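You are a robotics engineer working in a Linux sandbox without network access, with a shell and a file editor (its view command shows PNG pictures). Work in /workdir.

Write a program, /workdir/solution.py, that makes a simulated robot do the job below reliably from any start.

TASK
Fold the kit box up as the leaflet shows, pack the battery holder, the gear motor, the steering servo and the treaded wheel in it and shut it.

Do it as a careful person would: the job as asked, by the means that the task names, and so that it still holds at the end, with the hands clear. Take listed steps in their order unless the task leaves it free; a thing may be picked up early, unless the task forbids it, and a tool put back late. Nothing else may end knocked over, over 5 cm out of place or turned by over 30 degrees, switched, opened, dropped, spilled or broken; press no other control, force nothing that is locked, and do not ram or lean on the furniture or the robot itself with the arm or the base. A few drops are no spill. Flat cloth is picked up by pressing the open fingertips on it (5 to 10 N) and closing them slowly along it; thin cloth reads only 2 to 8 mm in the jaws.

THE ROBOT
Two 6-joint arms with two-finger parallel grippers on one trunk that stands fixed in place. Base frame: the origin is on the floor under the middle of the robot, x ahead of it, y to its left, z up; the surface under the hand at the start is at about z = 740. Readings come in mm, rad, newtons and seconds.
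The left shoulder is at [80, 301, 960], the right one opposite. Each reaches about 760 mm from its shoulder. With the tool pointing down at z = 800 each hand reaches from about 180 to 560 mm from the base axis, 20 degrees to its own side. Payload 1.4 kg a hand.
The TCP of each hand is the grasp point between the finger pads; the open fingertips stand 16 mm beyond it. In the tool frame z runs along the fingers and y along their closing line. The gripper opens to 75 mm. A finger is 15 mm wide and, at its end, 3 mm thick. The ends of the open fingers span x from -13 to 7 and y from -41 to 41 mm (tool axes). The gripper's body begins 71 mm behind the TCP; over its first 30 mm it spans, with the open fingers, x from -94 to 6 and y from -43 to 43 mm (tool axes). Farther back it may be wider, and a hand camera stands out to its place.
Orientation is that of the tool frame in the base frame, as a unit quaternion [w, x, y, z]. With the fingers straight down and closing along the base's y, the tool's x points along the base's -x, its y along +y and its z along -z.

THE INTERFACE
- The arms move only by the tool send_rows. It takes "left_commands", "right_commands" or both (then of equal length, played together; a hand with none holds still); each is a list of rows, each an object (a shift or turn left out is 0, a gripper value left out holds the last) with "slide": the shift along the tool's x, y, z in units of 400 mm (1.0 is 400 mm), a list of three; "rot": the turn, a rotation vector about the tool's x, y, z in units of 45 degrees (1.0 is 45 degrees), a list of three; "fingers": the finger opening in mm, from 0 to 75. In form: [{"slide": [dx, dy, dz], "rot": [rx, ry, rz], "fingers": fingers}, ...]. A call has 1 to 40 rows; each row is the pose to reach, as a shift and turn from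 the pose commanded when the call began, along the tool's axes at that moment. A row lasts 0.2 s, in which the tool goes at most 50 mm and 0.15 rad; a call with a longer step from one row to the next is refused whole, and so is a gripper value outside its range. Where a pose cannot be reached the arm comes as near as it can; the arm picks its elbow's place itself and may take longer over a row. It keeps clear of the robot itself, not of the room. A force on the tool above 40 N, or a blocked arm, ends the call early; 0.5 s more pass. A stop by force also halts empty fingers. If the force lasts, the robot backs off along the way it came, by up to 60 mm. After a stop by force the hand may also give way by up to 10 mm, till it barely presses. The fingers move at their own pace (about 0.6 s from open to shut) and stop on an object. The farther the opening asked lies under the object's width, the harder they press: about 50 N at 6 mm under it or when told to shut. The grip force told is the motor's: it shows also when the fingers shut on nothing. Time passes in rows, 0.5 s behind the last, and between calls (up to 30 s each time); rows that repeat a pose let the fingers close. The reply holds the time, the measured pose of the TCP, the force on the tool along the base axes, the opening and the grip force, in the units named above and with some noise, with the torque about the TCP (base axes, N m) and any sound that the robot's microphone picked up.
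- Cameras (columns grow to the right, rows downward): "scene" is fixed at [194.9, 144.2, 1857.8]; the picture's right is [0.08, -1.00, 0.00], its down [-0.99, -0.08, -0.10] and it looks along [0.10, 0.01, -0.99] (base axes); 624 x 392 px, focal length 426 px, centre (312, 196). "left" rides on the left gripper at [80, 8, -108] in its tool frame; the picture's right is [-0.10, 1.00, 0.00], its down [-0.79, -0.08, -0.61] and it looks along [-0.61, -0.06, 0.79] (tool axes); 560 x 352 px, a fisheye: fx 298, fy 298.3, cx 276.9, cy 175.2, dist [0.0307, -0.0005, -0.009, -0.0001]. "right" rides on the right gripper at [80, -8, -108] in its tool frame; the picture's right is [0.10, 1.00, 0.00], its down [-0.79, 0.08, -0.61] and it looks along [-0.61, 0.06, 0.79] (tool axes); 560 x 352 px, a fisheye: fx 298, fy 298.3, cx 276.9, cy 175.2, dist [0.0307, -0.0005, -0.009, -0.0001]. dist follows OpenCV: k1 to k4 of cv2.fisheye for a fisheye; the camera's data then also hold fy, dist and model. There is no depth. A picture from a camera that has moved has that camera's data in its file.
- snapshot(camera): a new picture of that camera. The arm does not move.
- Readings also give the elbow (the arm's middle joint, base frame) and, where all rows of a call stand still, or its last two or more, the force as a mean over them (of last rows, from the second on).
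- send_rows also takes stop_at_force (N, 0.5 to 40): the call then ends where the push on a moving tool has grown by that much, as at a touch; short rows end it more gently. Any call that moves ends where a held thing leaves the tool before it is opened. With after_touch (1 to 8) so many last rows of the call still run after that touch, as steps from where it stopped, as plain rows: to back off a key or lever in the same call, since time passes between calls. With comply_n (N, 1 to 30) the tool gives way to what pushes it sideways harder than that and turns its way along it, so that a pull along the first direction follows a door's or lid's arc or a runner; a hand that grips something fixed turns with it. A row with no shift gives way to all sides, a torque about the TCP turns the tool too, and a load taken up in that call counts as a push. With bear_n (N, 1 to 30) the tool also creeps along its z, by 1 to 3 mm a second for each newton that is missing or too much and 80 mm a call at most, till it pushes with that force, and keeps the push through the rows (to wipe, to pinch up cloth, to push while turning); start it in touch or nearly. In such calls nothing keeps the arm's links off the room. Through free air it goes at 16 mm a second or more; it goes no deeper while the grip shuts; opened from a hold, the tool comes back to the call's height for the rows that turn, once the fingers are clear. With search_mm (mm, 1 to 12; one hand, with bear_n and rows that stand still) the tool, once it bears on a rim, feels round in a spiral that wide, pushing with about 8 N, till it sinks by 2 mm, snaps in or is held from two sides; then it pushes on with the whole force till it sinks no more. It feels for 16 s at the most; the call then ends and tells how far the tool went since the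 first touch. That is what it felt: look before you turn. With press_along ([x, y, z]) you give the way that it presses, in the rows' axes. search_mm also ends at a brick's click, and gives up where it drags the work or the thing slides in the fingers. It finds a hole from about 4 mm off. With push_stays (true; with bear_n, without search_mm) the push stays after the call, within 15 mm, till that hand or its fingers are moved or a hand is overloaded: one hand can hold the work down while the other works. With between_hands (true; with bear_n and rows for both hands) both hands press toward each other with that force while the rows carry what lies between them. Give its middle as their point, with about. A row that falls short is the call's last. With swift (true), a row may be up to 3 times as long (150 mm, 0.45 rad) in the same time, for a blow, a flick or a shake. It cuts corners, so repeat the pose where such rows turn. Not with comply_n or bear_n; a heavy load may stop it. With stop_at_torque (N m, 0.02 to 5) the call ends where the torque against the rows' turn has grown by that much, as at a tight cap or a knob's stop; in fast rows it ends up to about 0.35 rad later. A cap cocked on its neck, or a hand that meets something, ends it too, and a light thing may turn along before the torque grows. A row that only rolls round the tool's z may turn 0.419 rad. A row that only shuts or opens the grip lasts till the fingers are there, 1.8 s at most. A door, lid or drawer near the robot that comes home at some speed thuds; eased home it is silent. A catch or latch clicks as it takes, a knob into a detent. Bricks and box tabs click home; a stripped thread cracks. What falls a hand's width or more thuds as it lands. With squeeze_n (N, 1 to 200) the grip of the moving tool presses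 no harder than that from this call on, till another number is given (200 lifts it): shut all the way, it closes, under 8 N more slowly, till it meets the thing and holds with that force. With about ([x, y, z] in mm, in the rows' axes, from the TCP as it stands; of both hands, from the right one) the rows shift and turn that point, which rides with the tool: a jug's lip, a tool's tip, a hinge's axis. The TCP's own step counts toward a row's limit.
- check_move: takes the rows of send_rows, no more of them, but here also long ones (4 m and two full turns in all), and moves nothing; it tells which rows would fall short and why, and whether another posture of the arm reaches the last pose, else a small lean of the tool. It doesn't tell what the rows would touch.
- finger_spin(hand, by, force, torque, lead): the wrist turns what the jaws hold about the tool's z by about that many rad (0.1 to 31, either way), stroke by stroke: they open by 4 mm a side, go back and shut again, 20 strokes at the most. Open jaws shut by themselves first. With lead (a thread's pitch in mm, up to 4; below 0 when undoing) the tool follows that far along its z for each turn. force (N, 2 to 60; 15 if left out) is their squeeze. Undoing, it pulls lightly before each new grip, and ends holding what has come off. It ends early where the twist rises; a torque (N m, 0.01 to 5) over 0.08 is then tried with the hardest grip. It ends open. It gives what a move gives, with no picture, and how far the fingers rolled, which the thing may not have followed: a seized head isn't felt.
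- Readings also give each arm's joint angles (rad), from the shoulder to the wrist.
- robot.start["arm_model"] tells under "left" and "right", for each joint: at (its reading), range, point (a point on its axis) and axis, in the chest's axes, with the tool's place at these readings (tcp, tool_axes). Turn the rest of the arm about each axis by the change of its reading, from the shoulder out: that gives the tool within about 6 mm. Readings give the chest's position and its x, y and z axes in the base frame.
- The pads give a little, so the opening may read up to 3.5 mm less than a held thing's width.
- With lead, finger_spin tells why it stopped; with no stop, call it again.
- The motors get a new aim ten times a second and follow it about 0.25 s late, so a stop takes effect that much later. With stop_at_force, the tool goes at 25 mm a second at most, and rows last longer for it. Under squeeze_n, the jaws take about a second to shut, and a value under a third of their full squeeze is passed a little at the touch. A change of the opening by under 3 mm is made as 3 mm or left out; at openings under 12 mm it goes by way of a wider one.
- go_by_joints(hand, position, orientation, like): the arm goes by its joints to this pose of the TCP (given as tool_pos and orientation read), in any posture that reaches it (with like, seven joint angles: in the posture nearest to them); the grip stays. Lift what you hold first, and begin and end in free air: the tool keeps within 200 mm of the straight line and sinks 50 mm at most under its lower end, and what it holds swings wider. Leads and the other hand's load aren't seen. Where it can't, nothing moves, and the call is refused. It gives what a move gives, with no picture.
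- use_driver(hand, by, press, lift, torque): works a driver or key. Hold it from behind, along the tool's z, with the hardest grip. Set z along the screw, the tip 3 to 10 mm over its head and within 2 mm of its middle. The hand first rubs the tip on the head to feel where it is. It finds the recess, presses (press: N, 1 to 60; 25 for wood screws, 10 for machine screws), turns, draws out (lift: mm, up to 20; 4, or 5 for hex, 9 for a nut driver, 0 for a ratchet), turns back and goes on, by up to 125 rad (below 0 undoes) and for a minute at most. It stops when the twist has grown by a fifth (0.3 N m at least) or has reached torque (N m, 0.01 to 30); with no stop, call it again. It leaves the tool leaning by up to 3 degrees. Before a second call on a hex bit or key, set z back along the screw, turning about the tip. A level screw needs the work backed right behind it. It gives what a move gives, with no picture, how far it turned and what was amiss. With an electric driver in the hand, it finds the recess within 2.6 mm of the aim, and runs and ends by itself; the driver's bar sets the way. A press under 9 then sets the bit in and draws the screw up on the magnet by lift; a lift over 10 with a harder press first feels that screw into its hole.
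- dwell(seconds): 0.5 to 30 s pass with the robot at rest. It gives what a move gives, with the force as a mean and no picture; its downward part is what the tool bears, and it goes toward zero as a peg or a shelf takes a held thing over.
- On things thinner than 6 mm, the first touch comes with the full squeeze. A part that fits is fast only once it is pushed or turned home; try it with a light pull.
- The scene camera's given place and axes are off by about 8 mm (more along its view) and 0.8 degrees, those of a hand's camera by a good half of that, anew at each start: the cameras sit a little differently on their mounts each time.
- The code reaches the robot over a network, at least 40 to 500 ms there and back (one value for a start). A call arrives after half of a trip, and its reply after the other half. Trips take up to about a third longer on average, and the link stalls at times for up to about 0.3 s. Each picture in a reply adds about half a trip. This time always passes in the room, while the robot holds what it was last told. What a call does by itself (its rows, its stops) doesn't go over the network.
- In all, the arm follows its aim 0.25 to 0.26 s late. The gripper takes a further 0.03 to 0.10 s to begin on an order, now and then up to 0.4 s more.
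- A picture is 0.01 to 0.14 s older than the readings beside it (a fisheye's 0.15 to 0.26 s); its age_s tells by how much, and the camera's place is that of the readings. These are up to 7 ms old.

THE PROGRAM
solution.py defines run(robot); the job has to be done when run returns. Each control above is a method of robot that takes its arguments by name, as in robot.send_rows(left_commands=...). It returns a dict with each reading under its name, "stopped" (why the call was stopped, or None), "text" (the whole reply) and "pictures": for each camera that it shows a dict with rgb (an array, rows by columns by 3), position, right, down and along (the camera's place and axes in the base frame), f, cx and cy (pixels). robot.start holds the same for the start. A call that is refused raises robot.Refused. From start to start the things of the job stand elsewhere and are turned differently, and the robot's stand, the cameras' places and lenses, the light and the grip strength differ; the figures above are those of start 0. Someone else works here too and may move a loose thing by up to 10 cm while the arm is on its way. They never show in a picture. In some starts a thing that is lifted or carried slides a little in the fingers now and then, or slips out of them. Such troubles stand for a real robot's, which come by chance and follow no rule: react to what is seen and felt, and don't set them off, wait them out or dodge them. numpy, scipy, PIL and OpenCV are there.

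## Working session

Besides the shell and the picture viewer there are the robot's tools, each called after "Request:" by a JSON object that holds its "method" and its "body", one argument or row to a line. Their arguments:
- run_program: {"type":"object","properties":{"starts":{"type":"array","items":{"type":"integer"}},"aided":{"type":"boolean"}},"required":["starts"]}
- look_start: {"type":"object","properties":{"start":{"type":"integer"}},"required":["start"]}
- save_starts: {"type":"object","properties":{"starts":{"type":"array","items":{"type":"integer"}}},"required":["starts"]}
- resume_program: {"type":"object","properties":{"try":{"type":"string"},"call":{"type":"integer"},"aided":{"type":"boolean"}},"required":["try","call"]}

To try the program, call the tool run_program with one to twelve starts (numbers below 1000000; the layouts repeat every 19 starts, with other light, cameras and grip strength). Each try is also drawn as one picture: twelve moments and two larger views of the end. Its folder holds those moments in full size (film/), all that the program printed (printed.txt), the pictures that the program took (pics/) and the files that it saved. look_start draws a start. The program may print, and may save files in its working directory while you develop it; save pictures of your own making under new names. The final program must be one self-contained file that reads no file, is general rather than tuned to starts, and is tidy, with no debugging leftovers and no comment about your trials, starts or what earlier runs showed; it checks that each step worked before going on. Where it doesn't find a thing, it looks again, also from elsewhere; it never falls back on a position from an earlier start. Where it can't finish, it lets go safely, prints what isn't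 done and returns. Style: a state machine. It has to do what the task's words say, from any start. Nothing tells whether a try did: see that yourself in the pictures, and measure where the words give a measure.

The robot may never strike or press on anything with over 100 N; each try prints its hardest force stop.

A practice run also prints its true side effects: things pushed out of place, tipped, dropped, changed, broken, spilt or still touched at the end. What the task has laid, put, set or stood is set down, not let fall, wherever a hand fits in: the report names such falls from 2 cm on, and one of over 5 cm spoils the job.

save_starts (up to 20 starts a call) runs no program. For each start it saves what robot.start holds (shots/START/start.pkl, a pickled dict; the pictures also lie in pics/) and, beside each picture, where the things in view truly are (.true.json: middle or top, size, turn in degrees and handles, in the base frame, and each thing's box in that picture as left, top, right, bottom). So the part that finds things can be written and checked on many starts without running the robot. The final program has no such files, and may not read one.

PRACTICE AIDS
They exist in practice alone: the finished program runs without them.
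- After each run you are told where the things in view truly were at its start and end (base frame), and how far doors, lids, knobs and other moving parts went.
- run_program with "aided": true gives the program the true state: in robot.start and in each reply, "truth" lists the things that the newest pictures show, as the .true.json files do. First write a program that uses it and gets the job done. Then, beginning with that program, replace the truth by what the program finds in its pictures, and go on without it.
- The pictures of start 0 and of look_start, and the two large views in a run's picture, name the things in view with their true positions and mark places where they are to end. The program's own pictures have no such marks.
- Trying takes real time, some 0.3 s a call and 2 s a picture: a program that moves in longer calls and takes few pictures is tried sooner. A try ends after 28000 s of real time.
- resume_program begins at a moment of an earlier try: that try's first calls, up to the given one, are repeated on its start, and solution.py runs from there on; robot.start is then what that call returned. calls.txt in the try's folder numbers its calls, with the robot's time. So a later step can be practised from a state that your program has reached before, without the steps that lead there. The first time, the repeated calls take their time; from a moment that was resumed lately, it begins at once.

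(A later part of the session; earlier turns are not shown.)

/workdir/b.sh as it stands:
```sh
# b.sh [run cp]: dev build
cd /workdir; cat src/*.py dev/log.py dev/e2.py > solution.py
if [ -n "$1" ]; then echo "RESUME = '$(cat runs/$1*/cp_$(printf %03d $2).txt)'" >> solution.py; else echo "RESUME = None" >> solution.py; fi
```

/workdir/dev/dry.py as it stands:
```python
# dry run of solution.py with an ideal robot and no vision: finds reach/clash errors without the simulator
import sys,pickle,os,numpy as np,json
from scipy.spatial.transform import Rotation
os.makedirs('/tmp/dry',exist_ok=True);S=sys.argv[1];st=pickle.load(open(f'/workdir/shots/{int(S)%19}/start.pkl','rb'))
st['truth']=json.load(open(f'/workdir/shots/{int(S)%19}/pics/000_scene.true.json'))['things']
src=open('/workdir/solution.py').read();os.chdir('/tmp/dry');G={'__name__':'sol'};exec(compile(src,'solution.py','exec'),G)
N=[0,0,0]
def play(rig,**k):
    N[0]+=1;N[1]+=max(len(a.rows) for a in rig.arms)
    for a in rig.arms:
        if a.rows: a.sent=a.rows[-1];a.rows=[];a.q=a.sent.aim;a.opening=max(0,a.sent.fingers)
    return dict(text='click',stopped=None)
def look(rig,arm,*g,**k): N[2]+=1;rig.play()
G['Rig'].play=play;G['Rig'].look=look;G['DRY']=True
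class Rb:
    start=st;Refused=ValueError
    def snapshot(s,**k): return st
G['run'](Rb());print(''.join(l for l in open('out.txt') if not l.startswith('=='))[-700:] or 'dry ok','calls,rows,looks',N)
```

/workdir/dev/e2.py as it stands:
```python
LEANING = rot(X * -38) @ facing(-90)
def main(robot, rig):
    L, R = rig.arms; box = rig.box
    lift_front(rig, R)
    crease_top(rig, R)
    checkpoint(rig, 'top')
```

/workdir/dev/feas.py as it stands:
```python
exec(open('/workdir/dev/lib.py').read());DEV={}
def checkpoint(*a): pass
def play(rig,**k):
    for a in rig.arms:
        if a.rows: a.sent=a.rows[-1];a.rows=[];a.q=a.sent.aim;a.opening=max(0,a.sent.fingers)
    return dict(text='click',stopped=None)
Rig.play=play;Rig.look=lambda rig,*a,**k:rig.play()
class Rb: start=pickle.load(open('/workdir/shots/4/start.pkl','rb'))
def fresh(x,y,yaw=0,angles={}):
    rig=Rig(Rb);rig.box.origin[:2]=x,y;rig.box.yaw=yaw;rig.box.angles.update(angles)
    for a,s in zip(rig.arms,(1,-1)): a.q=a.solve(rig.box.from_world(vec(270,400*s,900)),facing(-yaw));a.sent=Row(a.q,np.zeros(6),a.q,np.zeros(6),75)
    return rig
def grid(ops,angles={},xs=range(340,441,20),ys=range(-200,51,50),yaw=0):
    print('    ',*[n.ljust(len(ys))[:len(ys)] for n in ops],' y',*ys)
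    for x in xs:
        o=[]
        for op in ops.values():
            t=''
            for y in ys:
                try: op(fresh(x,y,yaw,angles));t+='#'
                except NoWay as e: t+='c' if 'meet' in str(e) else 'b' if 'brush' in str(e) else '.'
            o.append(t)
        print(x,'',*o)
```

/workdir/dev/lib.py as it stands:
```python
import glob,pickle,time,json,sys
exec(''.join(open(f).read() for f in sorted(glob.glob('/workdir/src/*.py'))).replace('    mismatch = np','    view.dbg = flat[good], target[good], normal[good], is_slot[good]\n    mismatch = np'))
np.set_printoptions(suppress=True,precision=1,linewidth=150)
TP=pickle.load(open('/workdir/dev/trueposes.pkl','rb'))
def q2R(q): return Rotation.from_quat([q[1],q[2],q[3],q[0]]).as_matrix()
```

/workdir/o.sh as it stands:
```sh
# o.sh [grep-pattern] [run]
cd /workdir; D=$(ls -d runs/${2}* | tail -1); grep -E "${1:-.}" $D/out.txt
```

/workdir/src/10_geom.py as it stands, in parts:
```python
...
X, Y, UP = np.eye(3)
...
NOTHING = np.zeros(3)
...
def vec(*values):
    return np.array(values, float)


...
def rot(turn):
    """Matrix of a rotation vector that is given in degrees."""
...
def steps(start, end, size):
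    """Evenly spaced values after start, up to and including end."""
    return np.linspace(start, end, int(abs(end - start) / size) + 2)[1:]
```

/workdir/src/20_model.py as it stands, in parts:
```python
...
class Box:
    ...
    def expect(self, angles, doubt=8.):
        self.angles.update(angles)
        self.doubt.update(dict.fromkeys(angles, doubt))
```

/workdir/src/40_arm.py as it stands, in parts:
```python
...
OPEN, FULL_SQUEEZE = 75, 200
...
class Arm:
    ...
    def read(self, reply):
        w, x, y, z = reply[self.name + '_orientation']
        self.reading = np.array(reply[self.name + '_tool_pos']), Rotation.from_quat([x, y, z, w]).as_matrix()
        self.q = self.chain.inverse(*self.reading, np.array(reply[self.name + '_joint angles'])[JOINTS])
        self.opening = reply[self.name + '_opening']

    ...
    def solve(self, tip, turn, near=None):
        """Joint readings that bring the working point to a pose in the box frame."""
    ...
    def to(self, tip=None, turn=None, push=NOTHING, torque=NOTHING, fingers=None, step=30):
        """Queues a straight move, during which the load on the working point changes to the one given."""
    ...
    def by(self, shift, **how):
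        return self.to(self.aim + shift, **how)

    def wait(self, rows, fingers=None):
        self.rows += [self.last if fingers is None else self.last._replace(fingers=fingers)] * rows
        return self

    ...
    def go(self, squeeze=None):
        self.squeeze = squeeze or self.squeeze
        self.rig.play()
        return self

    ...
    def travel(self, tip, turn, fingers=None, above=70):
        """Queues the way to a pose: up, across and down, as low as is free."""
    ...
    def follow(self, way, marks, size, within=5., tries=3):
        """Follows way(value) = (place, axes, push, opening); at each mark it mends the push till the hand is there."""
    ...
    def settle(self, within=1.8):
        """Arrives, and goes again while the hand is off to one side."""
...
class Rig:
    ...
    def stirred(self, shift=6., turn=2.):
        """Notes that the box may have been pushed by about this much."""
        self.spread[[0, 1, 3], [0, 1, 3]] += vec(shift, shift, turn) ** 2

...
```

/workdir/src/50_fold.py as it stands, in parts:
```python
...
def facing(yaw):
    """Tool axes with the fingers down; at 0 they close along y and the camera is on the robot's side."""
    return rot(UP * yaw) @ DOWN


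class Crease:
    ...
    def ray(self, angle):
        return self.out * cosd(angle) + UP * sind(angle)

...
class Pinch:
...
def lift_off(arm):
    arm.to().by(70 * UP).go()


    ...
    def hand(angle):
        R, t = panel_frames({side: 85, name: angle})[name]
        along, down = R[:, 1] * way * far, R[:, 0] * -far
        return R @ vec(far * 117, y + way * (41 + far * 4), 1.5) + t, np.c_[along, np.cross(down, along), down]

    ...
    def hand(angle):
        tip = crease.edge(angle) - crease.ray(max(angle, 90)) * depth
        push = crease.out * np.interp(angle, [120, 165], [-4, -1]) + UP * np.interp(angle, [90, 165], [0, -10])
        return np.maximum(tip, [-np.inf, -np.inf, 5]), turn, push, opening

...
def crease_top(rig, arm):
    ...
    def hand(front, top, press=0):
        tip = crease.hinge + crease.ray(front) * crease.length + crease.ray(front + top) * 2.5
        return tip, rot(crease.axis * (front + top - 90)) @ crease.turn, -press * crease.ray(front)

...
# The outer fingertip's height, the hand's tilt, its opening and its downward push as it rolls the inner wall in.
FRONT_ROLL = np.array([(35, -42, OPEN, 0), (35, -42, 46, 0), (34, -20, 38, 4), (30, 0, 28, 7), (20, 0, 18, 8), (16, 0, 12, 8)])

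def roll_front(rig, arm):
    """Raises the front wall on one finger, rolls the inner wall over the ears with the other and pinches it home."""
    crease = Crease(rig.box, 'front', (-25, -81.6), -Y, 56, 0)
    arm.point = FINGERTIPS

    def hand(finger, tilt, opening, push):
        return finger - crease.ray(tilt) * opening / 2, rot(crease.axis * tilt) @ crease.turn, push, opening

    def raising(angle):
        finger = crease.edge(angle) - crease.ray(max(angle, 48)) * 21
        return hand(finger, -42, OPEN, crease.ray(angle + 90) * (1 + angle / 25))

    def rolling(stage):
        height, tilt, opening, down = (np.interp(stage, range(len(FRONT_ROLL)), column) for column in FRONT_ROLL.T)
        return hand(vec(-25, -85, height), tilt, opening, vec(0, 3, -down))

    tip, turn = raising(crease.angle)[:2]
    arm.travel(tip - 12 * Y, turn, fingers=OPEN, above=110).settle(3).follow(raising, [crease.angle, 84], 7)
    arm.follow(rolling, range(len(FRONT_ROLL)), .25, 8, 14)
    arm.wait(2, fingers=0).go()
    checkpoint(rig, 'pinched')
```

```bash
cd /workdir && cat > /tmp/s1.py <<'E'
exec(open('/workdir/dev/feas.py').read())
for pos in (384,-140,-6),(384,-40,-6),(384,-140,15),(384,-140,-25):
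  rig=fresh(*pos);L,R=rig.arms
  for a in R,L:
    print(pos,a.name)
    for T in (-55,-30,0,30,45,60,70):
        tip=vec(-20,-115,38);turn=rot(X*-T)@facing(0)
        try: print(' ',T,np.degrees(a.solve(tip,turn)).round(),end='')
        except NoWay as e: print(' ',T,'x',end='')
    print()
print(np.degrees(R.chain.limits).round().tolist())
E
python3 /tmp/s1.py
```

```text
(384, -140, -6) right
  -55 [-18.  44. 112.  41.  37. -21.]  -30 [ -8.  30. 118.  33.  60.  -3.]  0 [  7.  28. 115.  37.  90.  13.]  30 [ 21.  40. 101.  53. 116.  31.]  45 [ 26.  51.  90.  67. 127.  42.]  60 [ 30.  64.  77.  84. 135.  55.]  70 x
(384, -140, -6) left
  -55 x  -30 x  0 x  30 x  45 [51. 72. 50. 24. 60. 54.]  60 [49. 69. 68. -6. 50. 61.]  70 [ 47.  72.  73. -26.  45.  69.]
(384, -40, -6) right
  -55 [ -1.  37. 125.  11.  35.   9.]  -30 [  9.  29. 122.  21.  61.  17.]  0 [ 23.  33. 107.  40.  90.  29.]  30 [ 34.  50.  83.  67. 113.  44.]  45 [ 38.  64.  65.  86. 121.  54.]  60 x  70 x
(384, -40, -6) left
  -55 x  -30 x  0 x  30 [47. 58. 68. 34. 68. 45.]  45 [43. 54. 84. 10. 56. 47.]  60 [ 40.  56.  94. -15.  44.  54.]  70 [ 39.  61.  98. -35.  38.  62.]
(384, -140, 15) right
  -55 [-12.  63.  74.  76.  43. -42.]  -30 [ -5.  45.  92.  54.  62. -22.]  0 [  8.  35. 102.  42.  90.  -7.]  30 [ 22.  39. 102.  43. 120.   8.]  45 [ 28.  47.  97.  48. 134.  18.]  60 [ 32.  57.  89.  61. 146.  31.]  70 [ 34.  66.  80.  75. 153.  44.]
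(384, -140, 15) left
  -55 x  -30 x  0 x  30 x  45 [51. 67. 61. 10. 73. 72.]  60 [ 49.  65.  78. -21.  68.  76.]  70 [ 49.  69.  82. -39.  65.  80.]
(384, -140, -25) right
  -55 [-21.  29. 142.   3.  35.   7.]  -30 [ -8.  18. 140.  13.  61.  19.]  0 [  9.  21. 125.  33.  90.  34.]  30 [ 21.  40. 102.  60. 110.  50.]  45 [ 25.  53.  88.  76. 117.  59.]  60 x  70 x
(384, -140, -25) left
  -55 x  -30 x  0 x  30 x  45 [51. 82. 27. 47. 51. 35.]  60 [48. 75. 51. 19. 37. 41.]  70 [47. 76. 59. -1. 30. 50.]
[[-148.0, 173.0], [-88.0, 118.0], [2.0, 175.0], [-88.0, 88.0], [2.0, 178.0], [-118.0, 118.0]]
```

```bash
cd /workdir && python3 - <<'E'
s=open('/workdir/src/50_fold.py').read()
s=s.replace("""crease.ray(front + top) * 2.5
        return tip, rot(crease.axis * (front + top - 90)) @ crease.turn,""","""crease.ray(front + top) * 4
        return tip, rot(crease.axis * (front + top - 90)) @ rot(Y * -15) @ crease.turn,""")
open('/workdir/src/50_fold.py','w').write(s)
E
sh b.sh 047 117; python3 dev/dry.py 3 | tail -4
```

```text
dry ok calls,rows,looks [18, 109, 1]
```

Request:
{"method": "resume_program", "body": {
  "try": "047_start3",
  "call": 117,
  "aided": true
}}

```text
start 3: the program ran to its end; ended at 322 s after 22 calls; force stops 0; side effects: kit box lid is still touched; picture: runs/052_start3/film.png
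truly, at the start (base frame, mm): kit box middle [357.0, -132.0, 741.0], turned -9.0 degrees; battery holder middle [438.0, -417.0, 749.0], turned 53.0 degrees; kit box inside top [357.0, -130.0, 743.0], turned -9.0 degrees; gear motor middle [441.0, 262.0, 749.0], turned -70.0 degrees; steering servo middle [284.0, 199.0, 749.0], turned -140.0 degrees; treaded wheel middle [612.0, -343.0, 749.0], turned 178.0 degrees; kit box left lid wing middle [291.0, 91.0, 741.0], turned to 0.0 degrees (shut 90.0, open 0.0); kit box left back ear middle [265.0, -11.0, 741.0], turned to 0.0 degrees (shut 90.0, open 0.0); kit box lid middle [390.0, 72.0, 741.0], turned to 0.0 degrees (shut 90.0, open 0.0); kit box back wall middle [374.0, -27.0, 741.0], turned to -0.0 degrees (shut 90.0, open 0.0); kit box lid flap middle [405.0, 167.0, 741.0], turned to 0.0 degrees (shut 90.0, open 0.0); kit box left side middle [248.0, -114.0, 741.0], turned to 0.0 degrees (shut 90.0, open 0.0); kit box right lid wing middle [489.0, 59.0, 741.0], turned to 0.0 degrees (shut 90.0, open 0.0); kit box right back ear middle [483.0, -45.0, 741.0], turned to 0.0 degrees (shut 90.0, open 0.0); kit box right side middle [466.0, -149.0, 741.0], turned to 0.0 degrees (shut 90.0, open 0.0); kit box left front ear middle [231.0, -220.0, 741.0], turned to -0.0 degrees (shut 90.0, open 0.0)
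truly, at the end (base frame, mm): kit box middle [381.0, -133.0, 742.0], turned -6.0 degrees; battery holder middle [438.0, -417.0, 749.0], turned 53.0 degrees; kit box inside top [381.0, -131.0, 743.0], turned -6.0 degrees; gear motor middle [441.0, 262.0, 749.0], turned -70.0 degrees; steering servo middle [284.0, 199.0, 749.0], turned -140.0 degrees; treaded wheel middle [612.0, -343.0, 749.0], turned 178.0 degrees; kit box lid middle [403.0, 72.0, 741.0], turned to 0.0 degrees (shut 90.0, open 0.0); kit box lid flap middle [414.0, 168.0, 741.0], turned to 0.1 degrees (shut 90.0, open 0.0); kit box inner wall middle [368.0, -249.0, 799.0], turned to 16.9 degrees (shut 90.0, open 0.0); kit box wall top middle [368.0, -253.0, 773.0], turned to 48.6 degrees (shut 90.0, open 0.0); kit box left front ear middle [313.0, -208.0, 768.0], turned to 82.9 degrees (shut 90.0, open 0.0); kit box left lid wing middle [304.0, 86.0, 742.0], turned to 0.1 degrees (shut 90.0, open 0.0); kit box front wall middle [370.0, -234.0, 756.0], turned to 35.4 degrees (shut 90.0, open 0.0); kit box right lid wing middle [504.0, 64.0, 742.0], turned to 0.1 degrees (shut 90.0, open 0.0); kit box right front ear middle [432.0, -220.0, 768.0], turned to 84.2 degrees (shut 90.0, open 0.0); kit box back wall middle [392.0, -28.0, 742.0], turned to -0.0 degrees (shut 90.0, open 0.0)
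truly, parts that move: kit box left lid wing turns from 90 (shut) to 0 (open) degrees: 0 at the start, 0 to 0.1 on the way, 0.1 at the end; kit box left back ear turns from 90 (shut) to 0 (open) degrees: 0 at the start, -11.2 to 0 on the way, -11.2 at the end; kit box lid turns from 90 (shut) to 0 (open) degrees: 0 at the start, 0 to 0.9 on the way, 0 at the end; kit box back wall turns from 90 (shut) to 0 (open) degrees: -0 at the start, -0.9 to 0.8 on the way, -0 at the end; kit box lid flap turns from 90 (shut) to 0 (open) degrees: 0 at the start, 0 to 0.1 on the way, 0.1 at the end; kit box left side turns from 90 (shut) to 0 (open) degrees: 0 at the start, 0 to 85.4 on the way, 85.3 at the end; kit box right lid wing turns from 90 (shut) to 0 (open) degrees: 0 at the start, 0 to 0.1 on the way, 0.1 at the end; kit box right back ear turns from 90 (shut) to 0 (open) degrees: 0 at the start, -23.5 to 0 on the way, -23.5 at the end
```

```bash
cd /workdir && sh o.sh
```

```text
#118 r lift_front -20,-164,37 e-2,0,0 r0,0,-0 F-1,-1,-1 o75 
*119 r follow -20,-105,85 e0,4,4 r1,0,-0 F-2,2,2 o75/1 front=37 inner=32 top=7
#120 r follow -20,-105,85 e0,3,3 r1,0,-0 F0,1,0 o75/1 
*121 r follow -20,-50,98 e1,0,1 r0,0,-0 F1,2,-0 o75/1 front=70 inner=35
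*122 r crease_top -20,-115,41 e0,-1,0 r0,0,-0 F-1,1,1 o75 front=32 inner=23 top=2
L123 r crease_top 151/0.80/2478 d1,0,1 r0,0,-1 boxerr-2,-9,-0 inner 21~2(23) front 35~2(32)
*124 r crease_top -20,-111,44 e0,-3,-1 r-1,0,0 F-2,2,1 o14/1 front=42
#125 r crease_top -20,-111,44 e0,-3,-1 r-1,0,-0 F3,2,-1 o14/1 
#126 r crease_top -20,-111,44 e0,-1,-3 r-1,0,0 F1,1,-0 o14 
*127 r crease_top -20,-111,44 e-1,-2,-3 r-1,1,-0 F0,2,-2 o2/55 front=48 inner=9 top=-0
*128 r crease_top -20,-104,49 e0,-3,-2 r-1,0,-0 F-2,2,3 o2/55 front=57
== CP 128 deep
*129 l lift_off 1,25,73 e2,-1,2 r0,0,0 F-1,1,1 o75 box=381,-133,742,-6,1 front=53 top=5
#130 l hold_down 0,235,14 e-2,0,-2 r0,0,0 F1,0,-1 o75 
#131 l hold_down 0,235,3 e-10,1,-4 r1,2,-0 F1,-3,-26 o75 
*132 r crease_top -20,-103,49 e0,3,-2 r1,1,-0 F2,4,-5 o2/54 front=60 top=11
*133 r crease_top -20,-101,49 e-1,13,1 r3,1,-0 F4,4,-12 o2/56 front=71 inner=12 top=20
*134 r crease_top -20,-103,46 e-2,8,-2 r2,1,-1 F2,5,-10 o2/55 front=59 top=58
*135 r crease_top -20,-106,43 e-3,6,-4 r2,0,-1 F3,8,-11 o2/55 front=51 top=82
*136 r crease_top -20,-109,40 e-3,9,-1 r2,0,-1 F3,6,-11 o2/56 fe+=88 fe-=88 top=93
*137 r crease_top -20,-110,41 e-2,4,-4 r1,0,-1 F-1,1,-2 o2/55 fe+=84 fe-=83 front=44 top=74
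*138 r crease_top -20,-111,42 e0,1,-3 r0,0,-0 F-3,-1,1 o2/55 front=42 top=52
*139 r crease_top -20,-95,105 e0,3,1 r1,0,-0 F1,1,1 o26 front=35 inner=17 top=49
== CP 139 top
```

```bash
cd /workdir
cat > dev/e2.py <<'E'
LEANING = rot(X * -38) @ facing(-90)
def main(robot, rig):
    L, R = rig.arms; box = rig.box
    roll_front(rig, R)
    R.to(push=-18 * UP).wait(2).go()
    R.to().go()
    R.wait(2, fingers=30).go()
    R.by(60 * UP).go()
    checkpoint(rig, 'open')
E
sh b.sh 052 139; python3 dev/dry.py 3 | tail -4
```

```text
dry ok calls,rows,looks [12, 64, 0]
```

Request:
{"method": "resume_program", "body": {
  "try": "052_start3",
  "call": 139,
  "aided": true
}}

```text
start 3: the program ran to its end; ended at 348 s after 16 calls; force stops 0; side effects: kit box inner is still touched; kit box lid is still touched; picture: runs/053_start3/film.png
truly, at the start (base frame, mm): kit box middle [357.0, -132.0, 741.0], turned -9.0 degrees; battery holder middle [438.0, -417.0, 749.0], turned 53.0 degrees; kit box inside top [357.0, -130.0, 743.0], turned -9.0 degrees; gear motor middle [441.0, 262.0, 749.0], turned -70.0 degrees; steering servo middle [284.0, 199.0, 749.0], turned -140.0 degrees; treaded wheel middle [612.0, -343.0, 749.0], turned 178.0 degrees; kit box left lid wing middle [291.0, 91.0, 741.0], turned to 0.0 degrees (shut 90.0, open 0.0); kit box left back ear middle [265.0, -11.0, 741.0], turned to 0.0 degrees (shut 90.0, open 0.0); kit box lid middle [390.0, 72.0, 741.0], turned to 0.0 degrees (shut 90.0, open 0.0); kit box back wall middle [374.0, -27.0, 741.0], turned to -0.0 degrees (shut 90.0, open 0.0); kit box lid flap middle [405.0, 167.0, 741.0], turned to 0.0 degrees (shut 90.0, open 0.0); kit box left side middle [248.0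, -114.0, 741.0], turned to 0.0 degrees (shut 90.0, open 0.0); kit box right lid wing middle [489.0, 59.0, 741.0], turned to 0.0 degrees (shut 90.0, open 0.0); kit box right back ear middle [483.0, -45.0, 741.0], turned to 0.0 degrees (shut 90.0, open 0.0); kit box right side middle [466.0, -149.0, 741.0], turned to 0.0 degrees (shut 90.0, open 0.0); kit box left front ear middle [231.0, -220.0, 741.0], turned to -0.0 degrees (shut 90.0, open 0.0)
truly, at the end (base frame, mm): kit box middle [380.0, -112.0, 742.0], turned -5.0 degrees; battery holder middle [438.0, -417.0, 749.0], turned 53.0 degrees; kit box inside top [380.0, -111.0, 743.0], turned -5.0 degrees; gear motor middle [441.0, 262.0, 749.0], turned -70.0 degrees; steering servo middle [284.0, 199.0, 749.0], turned -140.0 degrees; treaded wheel middle [612.0, -343.0, 749.0], turned 178.0 degrees; kit box lid middle [397.0, 93.0, 741.0], turned to -0.0 degrees (shut 90.0, open 0.0); kit box inner wall middle [370.0, -227.0, 810.0], turned to 18.6 degrees (shut 90.0, open 0.0); kit box wall top middle [371.0, -225.0, 784.0], turned to 17.0 degrees (shut 90.0, open 0.0); kit box front wall middle [372.0, -209.0, 762.0], turned to 51.6 degrees (shut 90.0, open 0.0); kit box left front ear middle [311.0, -190.0, 771.0], turned to 80.6 degrees (shut 90.0, open 0.0); kit box lid flap middle [405.0, 189.0, 742.0], turned to 0.1 degrees (shut 90.0, open 0.0); kit box right lid wing middle [497.0, 88.0, 742.0], turned to 0.1 degrees (shut 90.0, open 0.0); kit box right front ear middle [433.0, -198.0, 769.0], turned to 84.8 degrees (shut 90.0, open 0.0); kit box left lid wing middle [297.0, 105.0, 742.0], turned to 0.2 degrees (shut 90.0, open 0.0); kit box back wall middle [389.0, -7.0, 741.0], turned to 0.3 degrees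 (shut 90.0, open 0.0)
truly, parts that move: kit box left lid wing turns from 90 (shut) to 0 (open) degrees: 0 at the start, 0 to 0.2 on the way, 0.2 at the end; kit box left back ear turns from 90 (shut) to 0 (open) degrees: 0 at the start, -11.2 to 0 on the way, -11.2 at the end; kit box lid turns from 90 (shut) to 0 (open) degrees: 0 at the start, 0 to 6.6 on the way, -0 at the end; kit box back wall turns from 90 (shut) to 0 (open) degrees: -0 at the start, -0 to 0.8 on the way, 0.3 at the end; kit box lid flap turns from 90 (shut) to 0 (open) degrees: 0 at the start, 0 to 0.1 on the way, 0.1 at the end; kit box left side turns from 90 (shut) to 0 (open) degrees: 0 at the start, 0 to 85.3 on the way, 79.7 at the end; kit box right lid wing turns from 90 (shut) to 0 (open) degrees: 0 at the start, 0 to 0.1 on the way, 0.1 at the end; kit box right back ear turns from 90 (shut) to 0 (open) degrees: 0 at the start, -23.5 to 0 on the way, -23.5 at the end
```

```bash
cd /workdir && sh o.sh
```

```text
#140 r roll_front -25,-92,50 e1,0,1 r0,0,-0 F-1,0,-0 o75 
*141 r follow -25,-59,61 e-1,6,4 r2,1,-0 F-2,2,1 o75/1 box=381,-132,758,-6,9 front=43 lid=5
*142 r follow -25,-59,61 e-1,6,3 r2,1,-0 F1,0,1 o75 front=39
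#143 r follow -25,-59,61 e0,5,2 r2,1,-0 F-2,1,2 o75 
*144 r follow -25,-68,50 e0,7,3 r2,0,-0 F1,-1,-0 o46 box=381,-131,761,-6,10 front=34 inner=20
*145 r follow -25,-67,40 e-1,-2,-6 r-1,1,-0 F3,1,0 o38/1 box=381,-132,758,-6,8 front=44 inner=22
   ! send_rows ['stopped in row 5 (right hand): the held thing left the tool; the commanded pose is now the measured one']
*147 r follow -25,-71,30 e-1,-2,-7 r0,0,-1 F3,4,-1 o29/1 box=380,-125,745,-6,3 front=60 lid=-0 s-=83 top=40
   ! send_rows ['stopped in row 5 (right hand): the held thing left the tool; the commanded pose is now the measured one']
*149 r follow -25,-76,20 e0,2,-1 r1,0,0 F-1,0,-5 o17/4 box=380,-124,741,-6,0 fe+=86 fe-=86 front=70 inner=15 top=28
*150 r follow -25,-79,16 e1,6,4 r1,0,0 F4,0,-9 o13/16 front=75 s-=81 top=18
*151 r roll_front -25,-79,16 e6,11,7 r2,-1,1 F2,0,-9 o2/55 box=384,-124,741,-5,0 fe+=89 fe-=89 front=87 inner=10 top=-4
== CP 151 pinched
#152 r main -25,-79,16 e6,10,6 r2,-1,1 F1,0,-24 o2/55 
#153 r main -25,-79,16 e6,10,7 r3,-1,1 F0,-1,-7 o2/55 
*154 r main -25,-79,16 e2,4,3 r1,0,1 F-1,0,-2 o30 box=381,-114,742,-5,0 fe+=85 fe-=84 front=53 inner=17 top=15
*155 r main -25,-79,76 e2,3,2 r1,0,0 F-2,1,2 o30 box=380,-112,742,-5,0 fe-=81 front=52 top=17
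== CP 155 open
```

```bash
cd /workdir && sed -i 's/^    roll_front(rig, R)/    R.by(vec(0, -30, 0)).go(); lift_off(L); hold_down(rig, L, (0, 30), LEANING, 25, -4 * Y); checkpoint(rig, "held")\n    roll_front(rig, R)/' dev/e2.py && sh b.sh 052 139; python3 dev/dry.py 3 | tail -4
```

```text
dry ok calls,rows,looks [16, 86, 0]
```

Request:
{"method": "resume_program", "body": {
  "try": "052_start3",
  "call": 139,
  "aided": true
}}

```text
start 3: the program ran to its end; ended at 365 s after 32 calls; force stops 0; side effects: kit box is still touched; picture: runs/054_start3/film.png
truly, at the start (base frame, mm): kit box middle [357.0, -132.0, 741.0], turned -9.0 degrees; battery holder middle [438.0, -417.0, 749.0], turned 53.0 degrees; kit box inside top [357.0, -130.0, 743.0], turned -9.0 degrees; gear motor middle [441.0, 262.0, 749.0], turned -70.0 degrees; steering servo middle [284.0, 199.0, 749.0], turned -140.0 degrees; treaded wheel middle [612.0, -343.0, 749.0], turned 178.0 degrees; kit box left lid wing middle [291.0, 91.0, 741.0], turned to 0.0 degrees (shut 90.0, open 0.0); kit box left back ear middle [265.0, -11.0, 741.0], turned to 0.0 degrees (shut 90.0, open 0.0); kit box lid middle [390.0, 72.0, 741.0], turned to 0.0 degrees (shut 90.0, open 0.0); kit box back wall middle [374.0, -27.0, 741.0], turned to -0.0 degrees (shut 90.0, open 0.0); kit box lid flap middle [405.0, 167.0, 741.0], turned to 0.0 degrees (shut 90.0, open 0.0); kit box left side middle [248.0, -114.0, 741.0], turned to 0.0 degrees (shut 90.0, open 0.0); kit box right lid wing middle [489.0, 59.0, 741.0], turned to 0.0 degrees (shut 90.0, open 0.0); kit box right back ear middle [483.0, -45.0, 741.0], turned to 0.0 degrees (shut 90.0, open 0.0); kit box right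 side middle [466.0, -149.0, 741.0], turned to 0.0 degrees (shut 90.0, open 0.0); kit box left front ear middle [231.0, -220.0, 741.0], turned to -0.0 degrees (shut 90.0, open 0.0)
truly, at the end (base frame, mm): kit box middle [381.0, -133.0, 741.0], turned -6.0 degrees; battery holder middle [438.0, -417.0, 749.0], turned 53.0 degrees; kit box inside top [381.0, -131.0, 743.0], turned -6.0 degrees; gear motor middle [441.0, 262.0, 749.0], turned -70.0 degrees; steering servo middle [284.0, 199.0, 749.0], turned -140.0 degrees; treaded wheel middle [612.0, -343.0, 749.0], turned 178.0 degrees; kit box inner wall middle [371.0, -220.0, 794.0], turned to 54.2 degrees (shut 90.0, open 0.0); kit box wall top middle [369.0, -243.0, 782.0], turned to 54.2 degrees (shut 90.0, open 0.0); kit box back wall middle [392.0, -28.0, 742.0], turned to 0.0 degrees (shut 90.0, open 0.0); kit box left front ear middle [313.0, -207.0, 768.0], turned to 85.3 degrees (shut 90.0, open 0.0); kit box front wall middle [370.0, -229.0, 760.0], turned to 51.0 degrees (shut 90.0, open 0.0); kit box left side middle [293.0, -124.0, 766.0], turned to 85.3 degrees (shut 90.0, open 0.0); kit box right side middle [468.0, -143.0, 766.0], turned to 87.8 degrees (shut 90.0, open 0.0); kit box right front ear middle [430.0, -219.0, 767.0], turned to 85.5 degrees (shut 90.0, open 0.0); kit box left back ear middle [299.0, -19.0, 765.0], turned to -11.2 degrees (shut 90.0, open 0.0); kit box right back ear middle [489.0, -41.0, 765.0], turned to -23.5 degrees (shut 90.0, open 0.0)
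truly, parts that move: kit box left lid wing turns from 90 (shut) to 0 (open) degrees: 0 at the start, 0 to 0.1 on the way, 0.1 at the end; kit box left back ear turns from 90 (shut) to 0 (open) degrees: 0 at the start, -11.2 to 0 on the way, -11.2 at the end; kit box lid turns from 90 (shut) to 0 (open) degrees: 0 at the start, 0 to 0 on the way, -0 at the end; kit box back wall turns from 90 (shut) to 0 (open) degrees: -0 at the start, -0 to -0 on the way, 0 at the end; kit box lid flap turns from 90 (shut) to 0 (open) degrees: 0 at the start, 0 to 0.1 on the way, 0.1 at the end; kit box left side turns from 90 (shut) to 0 (open) degrees: 0 at the start, 0 to 90 on the way, 85.3 at the end; kit box right lid wing turns from 90 (shut) to 0 (open) degrees: 0 at the start, 0 to 0.1 on the way, 0.1 at the end; kit box right back ear turns from 90 (shut) to 0 (open) degrees: 0 at the start, -23.5 to 0 on the way, -23.5 at the end
```

```bash
cd /workdir && sh o.sh
```

```text
#140 r main -20,-125,105 e0,1,1 r1,0,0 F-2,-1,0 o26 
#141 l lift_off 0,235,73 e1,-1,2 r-1,0,-0 F-2,0,1 o75 
#142 l hold_down 0,30,14 e1,-1,1 r0,0,0 F0,0,-2 o75 
#143 l hold_down 0,30,3 e-10,2,-6 r1,2,0 F-2,-1,-25 o75 
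== CP 143 held
#144 r roll_front -25,-92,50 e1,0,1 r0,0,-0 F1,1,-0 o75 
*145 r follow -25,-59,61 e-1,6,4 r2,1,-0 F-2,3,-0 o75/1 fe+=88 fe-=88 front=83 s-=83
#146 r follow -25,-59,61 e-1,5,3 r1,1,-0 F1,2,-1 o75 
*147 r follow -25,-59,61 e-1,2,1 r0,0,-0 F-2,3,0 o75/1 front=76
*148 r follow -25,-68,50 e1,4,4 r1,0,-0 F2,1,-1 o46 front=83 inner=23
*149 r follow -25,-67,40 e1,7,1 r2,0,-0 F2,1,-2 o40/1 fe+=93 fe-=94 front=86 inner=34 s+=86 s-=86 top=69
*150 r follow -25,-71,30 e1,8,-2 r1,0,-0 F3,0,-4 o29/1 fe+=90 fe-=90 front=88 inner=48 s+=90 s-=90 top=90
*151 r follow -25,-71,30 e2,3,-3 r0,0,-0 F1,-1,-4 o28/2 top=96
*152 r follow -25,-76,20 e2,7,1 r1,0,-1 F1,-3,-9 o19/14 inner=62
*153 r follow -25,-79,16 e2,8,5 r2,0,-1 F2,-2,-12 o16/55 inner=80 top=85
*154 r follow -25,-79,16 e1,7,5 r2,0,-1 F0,-2,-14 o16/34 inner=81
#155 r follow -25,-79,16 e2,7,5 r2,0,-1 F0,-6,-14 o16/32 
*156 r follow -25,-79,16 e2,7,5 r2,0,-1 F1,-3,-17 o16/32 top=83
#157 r follow -25,-79,16 e2,7,5 r2,0,-1 F1,-3,-19 o16/32 
*158 r follow -25,-79,16 e2,7,5 r2,0,-1 F1,-5,-20 o16/31 inner=83
#159 r follow -25,-79,16 e2,7,5 r2,0,-1 F1,-5,-20 o15/31 
#160 r follow -25,-79,16 e2,7,5 r2,0,-1 F-1,-3,-22 o15/30 
*161 r follow -25,-79,16 e1,7,5 r2,0,-1 F-1,-4,-21 o15/29 top=82
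*162 r follow -25,-79,16 e1,7,5 r2,0,-1 F0,-4,-21 o15/30 inner=85
#163 r follow -25,-79,16 e1,7,5 r2,0,-1 F0,-4,-21 o15/29 
#164 r follow -25,-79,16 e1,7,5 r2,0,-1 F0,-3,-21 o15/29 
#165 r follow -25,-79,16 e1,7,5 r2,0,-1 F1,-4,-22 o15/28 
*166 r follow -25,-79,16 e1,7,5 r2,0,-1 F0,-4,-20 o15/28 inner=87
*167 r roll_front -25,-79,16 e1,6,5 r2,0,-1 F1,-2,-20 o14/56 inner=90 top=79
== CP 167 pinched
*168 r main -25,-79,16 e2,8,5 r3,0,-0 F2,1,-24 o14/55 inner=94 top=76
*169 r main -25,-79,16 e1,9,6 r3,0,-0 F2,2,-6 o13/55 front=89 inner=97 top=74
*170 r main -25,-79,16 e1,8,4 r2,0,-0 F0,-1,-3 o30 inner=83
*171 r main -25,-79,76 e3,4,2 r1,0,0 F-1,-1,2 o30 fe+=86 fe-=85 front=51 inner=54 s+=88 s-=85 top=54
== CP 171 open
```

```bash
cd /workdir && python3 - <<'E'
s=open('/workdir/src/50_fold.py').read()
a=s.index("FRONT_ROLL = "); b=s.index("\n",a)
s=s[:a]+"FRONT_ROLL = np.array([(35, -42, OPEN, 0), (35, -42, 48, 0), (35, -20, 40, 2), (33, -3, 32, 2), (33, 0, 22, 0), (34, 0, 12, -3)])"+s[b:]
s=s.replace("arm.follow(rolling, range(len(FRONT_ROLL)), .25, 8, 14)","arm.follow(rolling, range(len(FRONT_ROLL)), .25, 12, 3)")
s=s.replace("""    arm.travel(tip - 12 * Y, turn, fingers=OPEN, above=110).settle(3).follow(raising, [crease.angle, 84], 7)""","""    arm.travel(tip - 12 * Y, turn, fingers=OPEN, above=110)
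    rig.look(arm)
    arm.follow(raising, [crease.angle, 84], 7, 10)""")
open('/workdir/src/50_fold.py','w').write(s)
E
cat > dev/e2.py <<'E'
LEANING = rot(X * -38) @ facing(-90)
def main(robot, rig):
    L, R = rig.arms; box = rig.box
    rig.stirred(4, 1)
    roll_front(rig, R)
    R.to().wait(2, fingers=13).go()
    R.by(-12 * UP, push=-8 * UP, step=4).go()
    R.wait(2, fingers=0).go()
    R.to(push=-20 * UP).wait(1).go()
    R.to().go()
    R.wait(2, fingers=30).go()
    R.by(60 * UP).go()
    checkpoint(rig, 'open')
E
sh b.sh 054 143; python3 dev/dry.py 3 | tail -4
```

```text
dry ok calls,rows,looks [15, 68, 1]
```

Request:
{"method": "resume_program", "body": {
  "try": "054_start3",
  "call": 143,
  "aided": true
}}

```text
start 3: the program ran to its end; ended at 353 s after 16 calls; force stops 0; side effects: kit box is still touched; picture: runs/055_start3/film.png
truly, at the start (base frame, mm): kit box middle [357.0, -132.0, 741.0], turned -9.0 degrees; battery holder middle [438.0, -417.0, 749.0], turned 53.0 degrees; kit box inside top [357.0, -130.0, 743.0], turned -9.0 degrees; gear motor middle [441.0, 262.0, 749.0], turned -70.0 degrees; steering servo middle [284.0, 199.0, 749.0], turned -140.0 degrees; treaded wheel middle [612.0, -343.0, 749.0], turned 178.0 degrees; kit box left lid wing middle [291.0, 91.0, 741.0], turned to 0.0 degrees (shut 90.0, open 0.0); kit box left back ear middle [265.0, -11.0, 741.0], turned to 0.0 degrees (shut 90.0, open 0.0); kit box lid middle [390.0, 72.0, 741.0], turned to 0.0 degrees (shut 90.0, open 0.0); kit box back wall middle [374.0, -27.0, 741.0], turned to -0.0 degrees (shut 90.0, open 0.0); kit box lid flap middle [405.0, 167.0, 741.0], turned to 0.0 degrees (shut 90.0, open 0.0); kit box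 left side middle [248.0, -114.0, 741.0], turned to 0.0 degrees (shut 90.0, open 0.0); kit box right lid wing middle [489.0, 59.0, 741.0], turned to 0.0 degrees (shut 90.0, open 0.0); kit box right back ear middle [483.0, -45.0, 741.0], turned to 0.0 degrees (shut 90.0, open 0.0); kit box right side middle [466.0, -149.0, 741.0], turned to 0.0 degrees (shut 90.0, open 0.0); kit box left front ear middle [231.0, -220.0, 741.0], turned to -0.0 degrees (shut 90.0, open 0.0)
truly, at the end (base frame, mm): kit box middle [381.0, -133.0, 741.0], turned -6.0 degrees; battery holder middle [438.0, -417.0, 749.0], turned 53.0 degrees; kit box inside top [381.0, -131.0, 743.0], turned -6.0 degrees; gear motor middle [441.0, 262.0, 749.0], turned -70.0 degrees; steering servo middle [284.0, 199.0, 749.0], turned -140.0 degrees; treaded wheel middle [612.0, -343.0, 749.0], turned 178.0 degrees; kit box inner wall middle [371.0, -224.0, 800.0], turned to 35.5 degrees (shut 90.0, open 0.0); kit box wall top middle [369.0, -243.0, 782.0], turned to 55.4 degrees (shut 90.0, open 0.0); kit box back wall middle [392.0, -28.0, 742.0], turned to 0.0 degrees (shut 90.0, open 0.0); kit box left front ear middle [313.0, -207.0, 768.0], turned to 85.3 degrees (shut 90.0, open 0.0); kit box front wall middle [370.0, -229.0, 760.0], turned to 50.6 degrees (shut 90.0, open 0.0); kit box left side middle [293.0, -123.0, 766.0], turned to 85.3 degrees (shut 90.0, open 0.0); kit box right side middle [468.0, -142.0, 766.0], turned to 87.8 degrees (shut 90.0, open 0.0); kit box right front ear middle [430.0, -219.0, 767.0], turned to 85.4 degrees (shut 90.0, open 0.0); kit box left back ear middle [299.0, -19.0, 765.0], turned to -11.2 degrees (shut 90.0, open 0.0); kit box right back ear middle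 [489.0, -41.0, 765.0], turned to -23.5 degrees (shut 90.0, open 0.0)
truly, parts that move: kit box left lid wing turns from 90 (shut) to 0 (open) degrees: 0 at the start, 0 to 0.1 on the way, 0.1 at the end; kit box left back ear turns from 90 (shut) to 0 (open) degrees: 0 at the start, -11.2 to 0 on the way, -11.2 at the end; kit box lid turns from 90 (shut) to 0 (open) degrees: 0 at the start, 0 to 0 on the way, -0 at the end; kit box back wall turns from 90 (shut) to 0 (open) degrees: -0 at the start, -0 to -0 on the way, 0 at the end; kit box lid flap turns from 90 (shut) to 0 (open) degrees: 0 at the start, 0 to 0.1 on the way, 0.1 at the end; kit box left side turns from 90 (shut) to 0 (open) degrees: 0 at the start, 0 to 90 on the way, 85.3 at the end; kit box right lid wing turns from 90 (shut) to 0 (open) degrees: 0 at the start, 0 to 0.1 on the way, 0.1 at the end; kit box right back ear turns from 90 (shut) to 0 (open) degrees: 0 at the start, -23.5 to 0 on the way, -23.5 at the end
```

```bash
cd /workdir && sh o.sh
```

```text
#144 r roll_front -25,-92,50 e2,0,2 r0,0,-0 F1,-1,-1 o75 
L145 r roll_front 200/0.93/2417 d-1,-5,0 r0,0,1 boxerr-2,-9,-1 fe- 88~3(83) inner 5~6(17) front 37~2(35) top 58~4(49)
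*146 r follow -25,-59,61 e-1,5,2 r1,1,-0 F-2,5,1 o75/2 fe+=90 fe-=90 front=87
*147 r follow -25,-67,51 e-1,3,3 r1,0,-0 F2,1,-2 o48/1 inner=20 top=47
*148 r follow -25,-66,42 e1,6,2 r1,0,-0 F-2,2,-1 o41 fe+=97 fe-=97 front=91 inner=32 top=62
*149 r follow -25,-69,34 e1,5,2 r1,0,-0 F1,1,-3 o32 fe+=94 fe-=94 inner=38 s+=88 s-=88 top=82
*150 r follow -25,-74,33 e1,4,2 r1,0,-0 F-1,1,-3 o22/4 fe+=90 fe-=90 front=89 inner=44 top=94
*151 r follow -25,-79,34 e1,3,1 r1,0,-0 F-2,-1,-0 o14/26 inner=62 top=97
#152 r roll_front -25,-79,34 e1,3,1 r1,0,-0 F-2,0,0 o14/55 
== CP 152 pinched
#153 r main -25,-79,34 e1,3,1 r1,0,-0 F-2,-1,0 o14/13 
#154 r main -25,-79,22 e1,3,12 r1,0,-0 F3,1,-18 o14/13 
*155 r main -25,-79,22 e1,3,12 r1,0,-0 F2,3,-18 o14/55 inner=64
#156 r main -25,-79,22 e1,3,12 r1,0,-0 F0,1,-29 o14/56 
#157 r main -25,-79,22 e1,4,13 r1,0,-0 F0,1,-11 o14/55 
*158 r main -25,-79,22 e2,6,8 r2,0,-0 F-1,0,-4 o30 inner=54 top=89
*159 r main -25,-79,82 e3,3,2 r1,0,-0 F0,0,1 o30 fe+=86 fe-=85 front=51 inner=36 s-=85 top=56
== CP 159 open
```

```bash
cd /workdir
python3 - <<'E'
s=open('/workdir/src/50_fold.py').read()
a=s.index("FRONT_ROLL = "); b=s.index("\n",a)
s=s[:a]+"FRONT_ROLL = np.array([(35, -42, OPEN, 0), (35, -42, 48, 0), (35, -20, 40, 2), (31, -3, 34, 3), (19, 6, 27, 3)])"+s[b:]
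s=s.replace("""    arm.wait(2, fingers=0).go()
    checkpoint(rig, 'pinched')""","""    for _ in range(6):
        opening = arm.opening
        arm.to(*hand(vec(-25, -85, 19), 6, opening, NOTHING)[:2], fingers=opening + 4).wait(1, fingers=0)
        for tilt in steps(6, -1, 2):
            arm.to(*hand(vec(-25, -83, 19), tilt, max(10, opening - 8), NOTHING)[:2])
        arm.wait(1).go()
        if arm.opening < 10.5:
            break
    checkpoint(rig, 'pinched')""")
open('/workdir/src/50_fold.py','w').write(s)
E
sed -i 's/R.by(-12 \* UP, push=-8 \* UP, step=4)/R.by(-6 * UP, push=-4 * UP, step=3)/' dev/e2.py
sh b.sh 054 143; python3 dev/dry.py 3 | tail -4
```

```text
dry ok calls,rows,looks [14, 67, 1]
```

Request:
{"method": "resume_program", "body": {
  "try": "054_start3",
  "call": 143,
  "aided": true
}}

```text
start 3: the program ran to its end; ended at 354 s after 15 calls; force stops 0; side effects: kit box is still touched; picture: runs/056_start3/film.png
truly, at the start (base frame, mm): kit box middle [357.0, -132.0, 741.0], turned -9.0 degrees; battery holder middle [438.0, -417.0, 749.0], turned 53.0 degrees; kit box inside top [357.0, -130.0, 743.0], turned -9.0 degrees; gear motor middle [441.0, 262.0, 749.0], turned -70.0 degrees; steering servo middle [284.0, 199.0, 749.0], turned -140.0 degrees; treaded wheel middle [612.0, -343.0, 749.0], turned 178.0 degrees; kit box left lid wing middle [291.0, 91.0, 741.0], turned to 0.0 degrees (shut 90.0, open 0.0); kit box left back ear middle [265.0, -11.0, 741.0], turned to 0.0 degrees (shut 90.0, open 0.0); kit box lid middle [390.0, 72.0, 741.0], turned to 0.0 degrees (shut 90.0, open 0.0); kit box back wall middle [374.0, -27.0, 741.0], turned to -0.0 degrees (shut 90.0, open 0.0); kit box lid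 flap middle [405.0, 167.0, 741.0], turned to 0.0 degrees (shut 90.0, open 0.0); kit box left side middle [248.0, -114.0, 741.0], turned to 0.0 degrees (shut 90.0, open 0.0); kit box right lid wing middle [489.0, 59.0, 741.0], turned to 0.0 degrees (shut 90.0, open 0.0); kit box right back ear middle [483.0, -45.0, 741.0], turned to 0.0 degrees (shut 90.0, open 0.0); kit box right side middle [466.0, -149.0, 741.0], turned to 0.0 degrees (shut 90.0, open 0.0); kit box left front ear middle [231.0, -220.0, 741.0], turned to -0.0 degrees (shut 90.0, open 0.0)
truly, at the end (base frame, mm): kit box middle [381.0, -133.0, 741.0], turned -6.0 degrees; battery holder middle [438.0, -417.0, 749.0], turned 53.0 degrees; kit box inside top [381.0, -131.0, 743.0], turned -6.0 degrees; gear motor middle [441.0, 262.0, 749.0], turned -70.0 degrees; steering servo middle [284.0, 199.0, 749.0], turned -140.0 degrees; treaded wheel middle [612.0, -343.0, 749.0], turned 178.0 degrees; kit box wall top middle [372.0, -211.0, 791.0], turned to 69.7 degrees (shut 90.0, open 0.0); kit box inner wall middle [373.0, -207.0, 768.0], turned to 108.4 degrees (shut 90.0, open 0.0); kit box front wall middle [372.0, -214.0, 766.0], turned to 89.7 degrees (shut 90.0, open 0.0); kit box back wall middle [392.0, -28.0, 741.0], turned to 0.0 degrees (shut 90.0, open 0.0); kit box left front ear middle [315.0, -205.0, 766.0], turned to 89.6 degrees (shut 90.0, open 0.0); kit box left side middle [294.0, -124.0, 766.0], turned to 88.4 degrees (shut 90.0, open 0.0); kit box right side middle [467.0, -142.0, 766.0], turned to 89.8 degrees (shut 90.0, open 0.0); kit box right front ear middle [429.0, -217.0, 766.0], turned to 89.6 degrees (shut 90.0, open 0.0); kit box left back ear middle [300.0, -19.0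, 765.0], turned to -11.2 degrees (shut 90.0, open 0.0); kit box right back ear middle [489.0, -41.0, 765.0], turned to -23.5 degrees (shut 90.0, open 0.0)
truly, parts that move: kit box left lid wing turns from 90 (shut) to 0 (open) degrees: 0 at the start, 0 to 0.1 on the way, 0.1 at the end; kit box left back ear turns from 90 (shut) to 0 (open) degrees: 0 at the start, -11.2 to 0 on the way, -11.2 at the end; kit box lid turns from 90 (shut) to 0 (open) degrees: 0 at the start, 0 to 0 on the way, -0 at the end; kit box back wall turns from 90 (shut) to 0 (open) degrees: -0 at the start, -0 to -0 on the way, 0 at the end; kit box lid flap turns from 90 (shut) to 0 (open) degrees: 0 at the start, 0 to 0.1 on the way, 0.1 at the end; kit box left side turns from 90 (shut) to 0 (open) degrees: 0 at the start, 0 to 90.1 on the way, 88.4 at the end; kit box right lid wing turns from 90 (shut) to 0 (open) degrees: 0 at the start, 0 to 0.1 on the way, 0.1 at the end; kit box right back ear turns from 90 (shut) to 0 (open) degrees: 0 at the start, -23.5 to 0 on the way, -23.5 at the end
```

```bash
cd /workdir && sh o.sh
```

```text
#144 r roll_front -25,-92,50 e2,0,2 r0,0,-0 F0,0,-1 o75 
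L145 r roll_front 201/0.94/2414 d-1,-5,0 r0,0,1 boxerr-2,-9,-0 fe- 88~3(83) inner 5~6(17) front 37~2(35) top 57~4(49)
*146 r follow -25,-59,61 e-1,4,3 r2,1,-0 F-1,5,-1 o75/1 fe+=90 fe-=90 front=87 s-=83
*147 r follow -25,-67,51 e-1,3,3 r1,0,0 F1,2,-2 o48 fe+=92 fe-=92 front=88 inner=21 top=47
*148 r follow -25,-66,42 e0,6,2 r2,0,-0 F1,2,-1 o41 fe+=97 fe-=97 front=91 inner=31 top=63
*149 r follow -25,-68,32 e1,4,1 r1,0,0 F1,2,-4 o33/3 fe+=92 fe-=92 front=89 inner=40 s+=89 s-=89 top=86
*150 r follow -25,-72,18 e2,3,4 r1,0,0 F2,2,-5 o27/2 inner=55 top=96
*151 r roll_front -25,-74,19 e3,-2,3 r0,0,0 F-4,-1,-2 o8/52 fe+=90 fe-=90 inner=114 top=65
== CP 151 pinched
*152 r main -25,-74,19 e3,-1,2 r0,-1,-0 F-2,0,-2 o12/6 inner=104 top=71
#153 r main -25,-74,13 e2,-1,7 r0,-1,0 F1,2,-12 o12/7 
*154 r main -25,-74,13 e2,-2,7 r0,0,0 F0,0,-11 o9/56 inner=108
#155 r main -25,-74,13 e2,-4,6 r0,-1,0 F2,0,-28 o9/55 
*156 r main -25,-74,13 e2,-2,7 r0,0,0 F2,1,-8 o9/55 top=72
*157 r main -25,-74,13 e2,0,4 r1,0,0 F1,1,-1 o29 top=70
#158 r main -25,-74,73 e5,1,2 r1,0,0 F0,0,0 o29 
== CP 158 open
```

```bash
cd /workdir
cat >> src/50_fold.py <<'E'
def press_front(rig, arm):
    """Presses the top of the front wall down with the flat of the shut fingers, till the tabs click."""
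    turn = rot(X * 58) @ facing(0)
    arm.point = vec(-5, -7, 0)
    arm.travel(vec(-15, -75, 62), turn, fingers=0, above=90).by(-9 * UP, step=5).to(push=-26 * UP).wait(2).go()
    arm.to().by(30 * UP).go()


E
cat > dev/e2.py <<'E'
LEANING = rot(X * -38) @ facing(-90)
def main(robot, rig):
    L, R = rig.arms; box = rig.box
    box.expect({'front': 90, 'top': 90, 'inner': 90, 'side+': 90, 'side-': 90, 'front ear+': 90, 'front ear-': 90}, .5)
    press_front(rig, R)
    lift_off(L)
    checkpoint(rig, 'front')
E
sh b.sh 056 158; python3 dev/dry.py 3 | tail -4
```

```text
dry ok calls,rows,looks [3, 34, 0]
```

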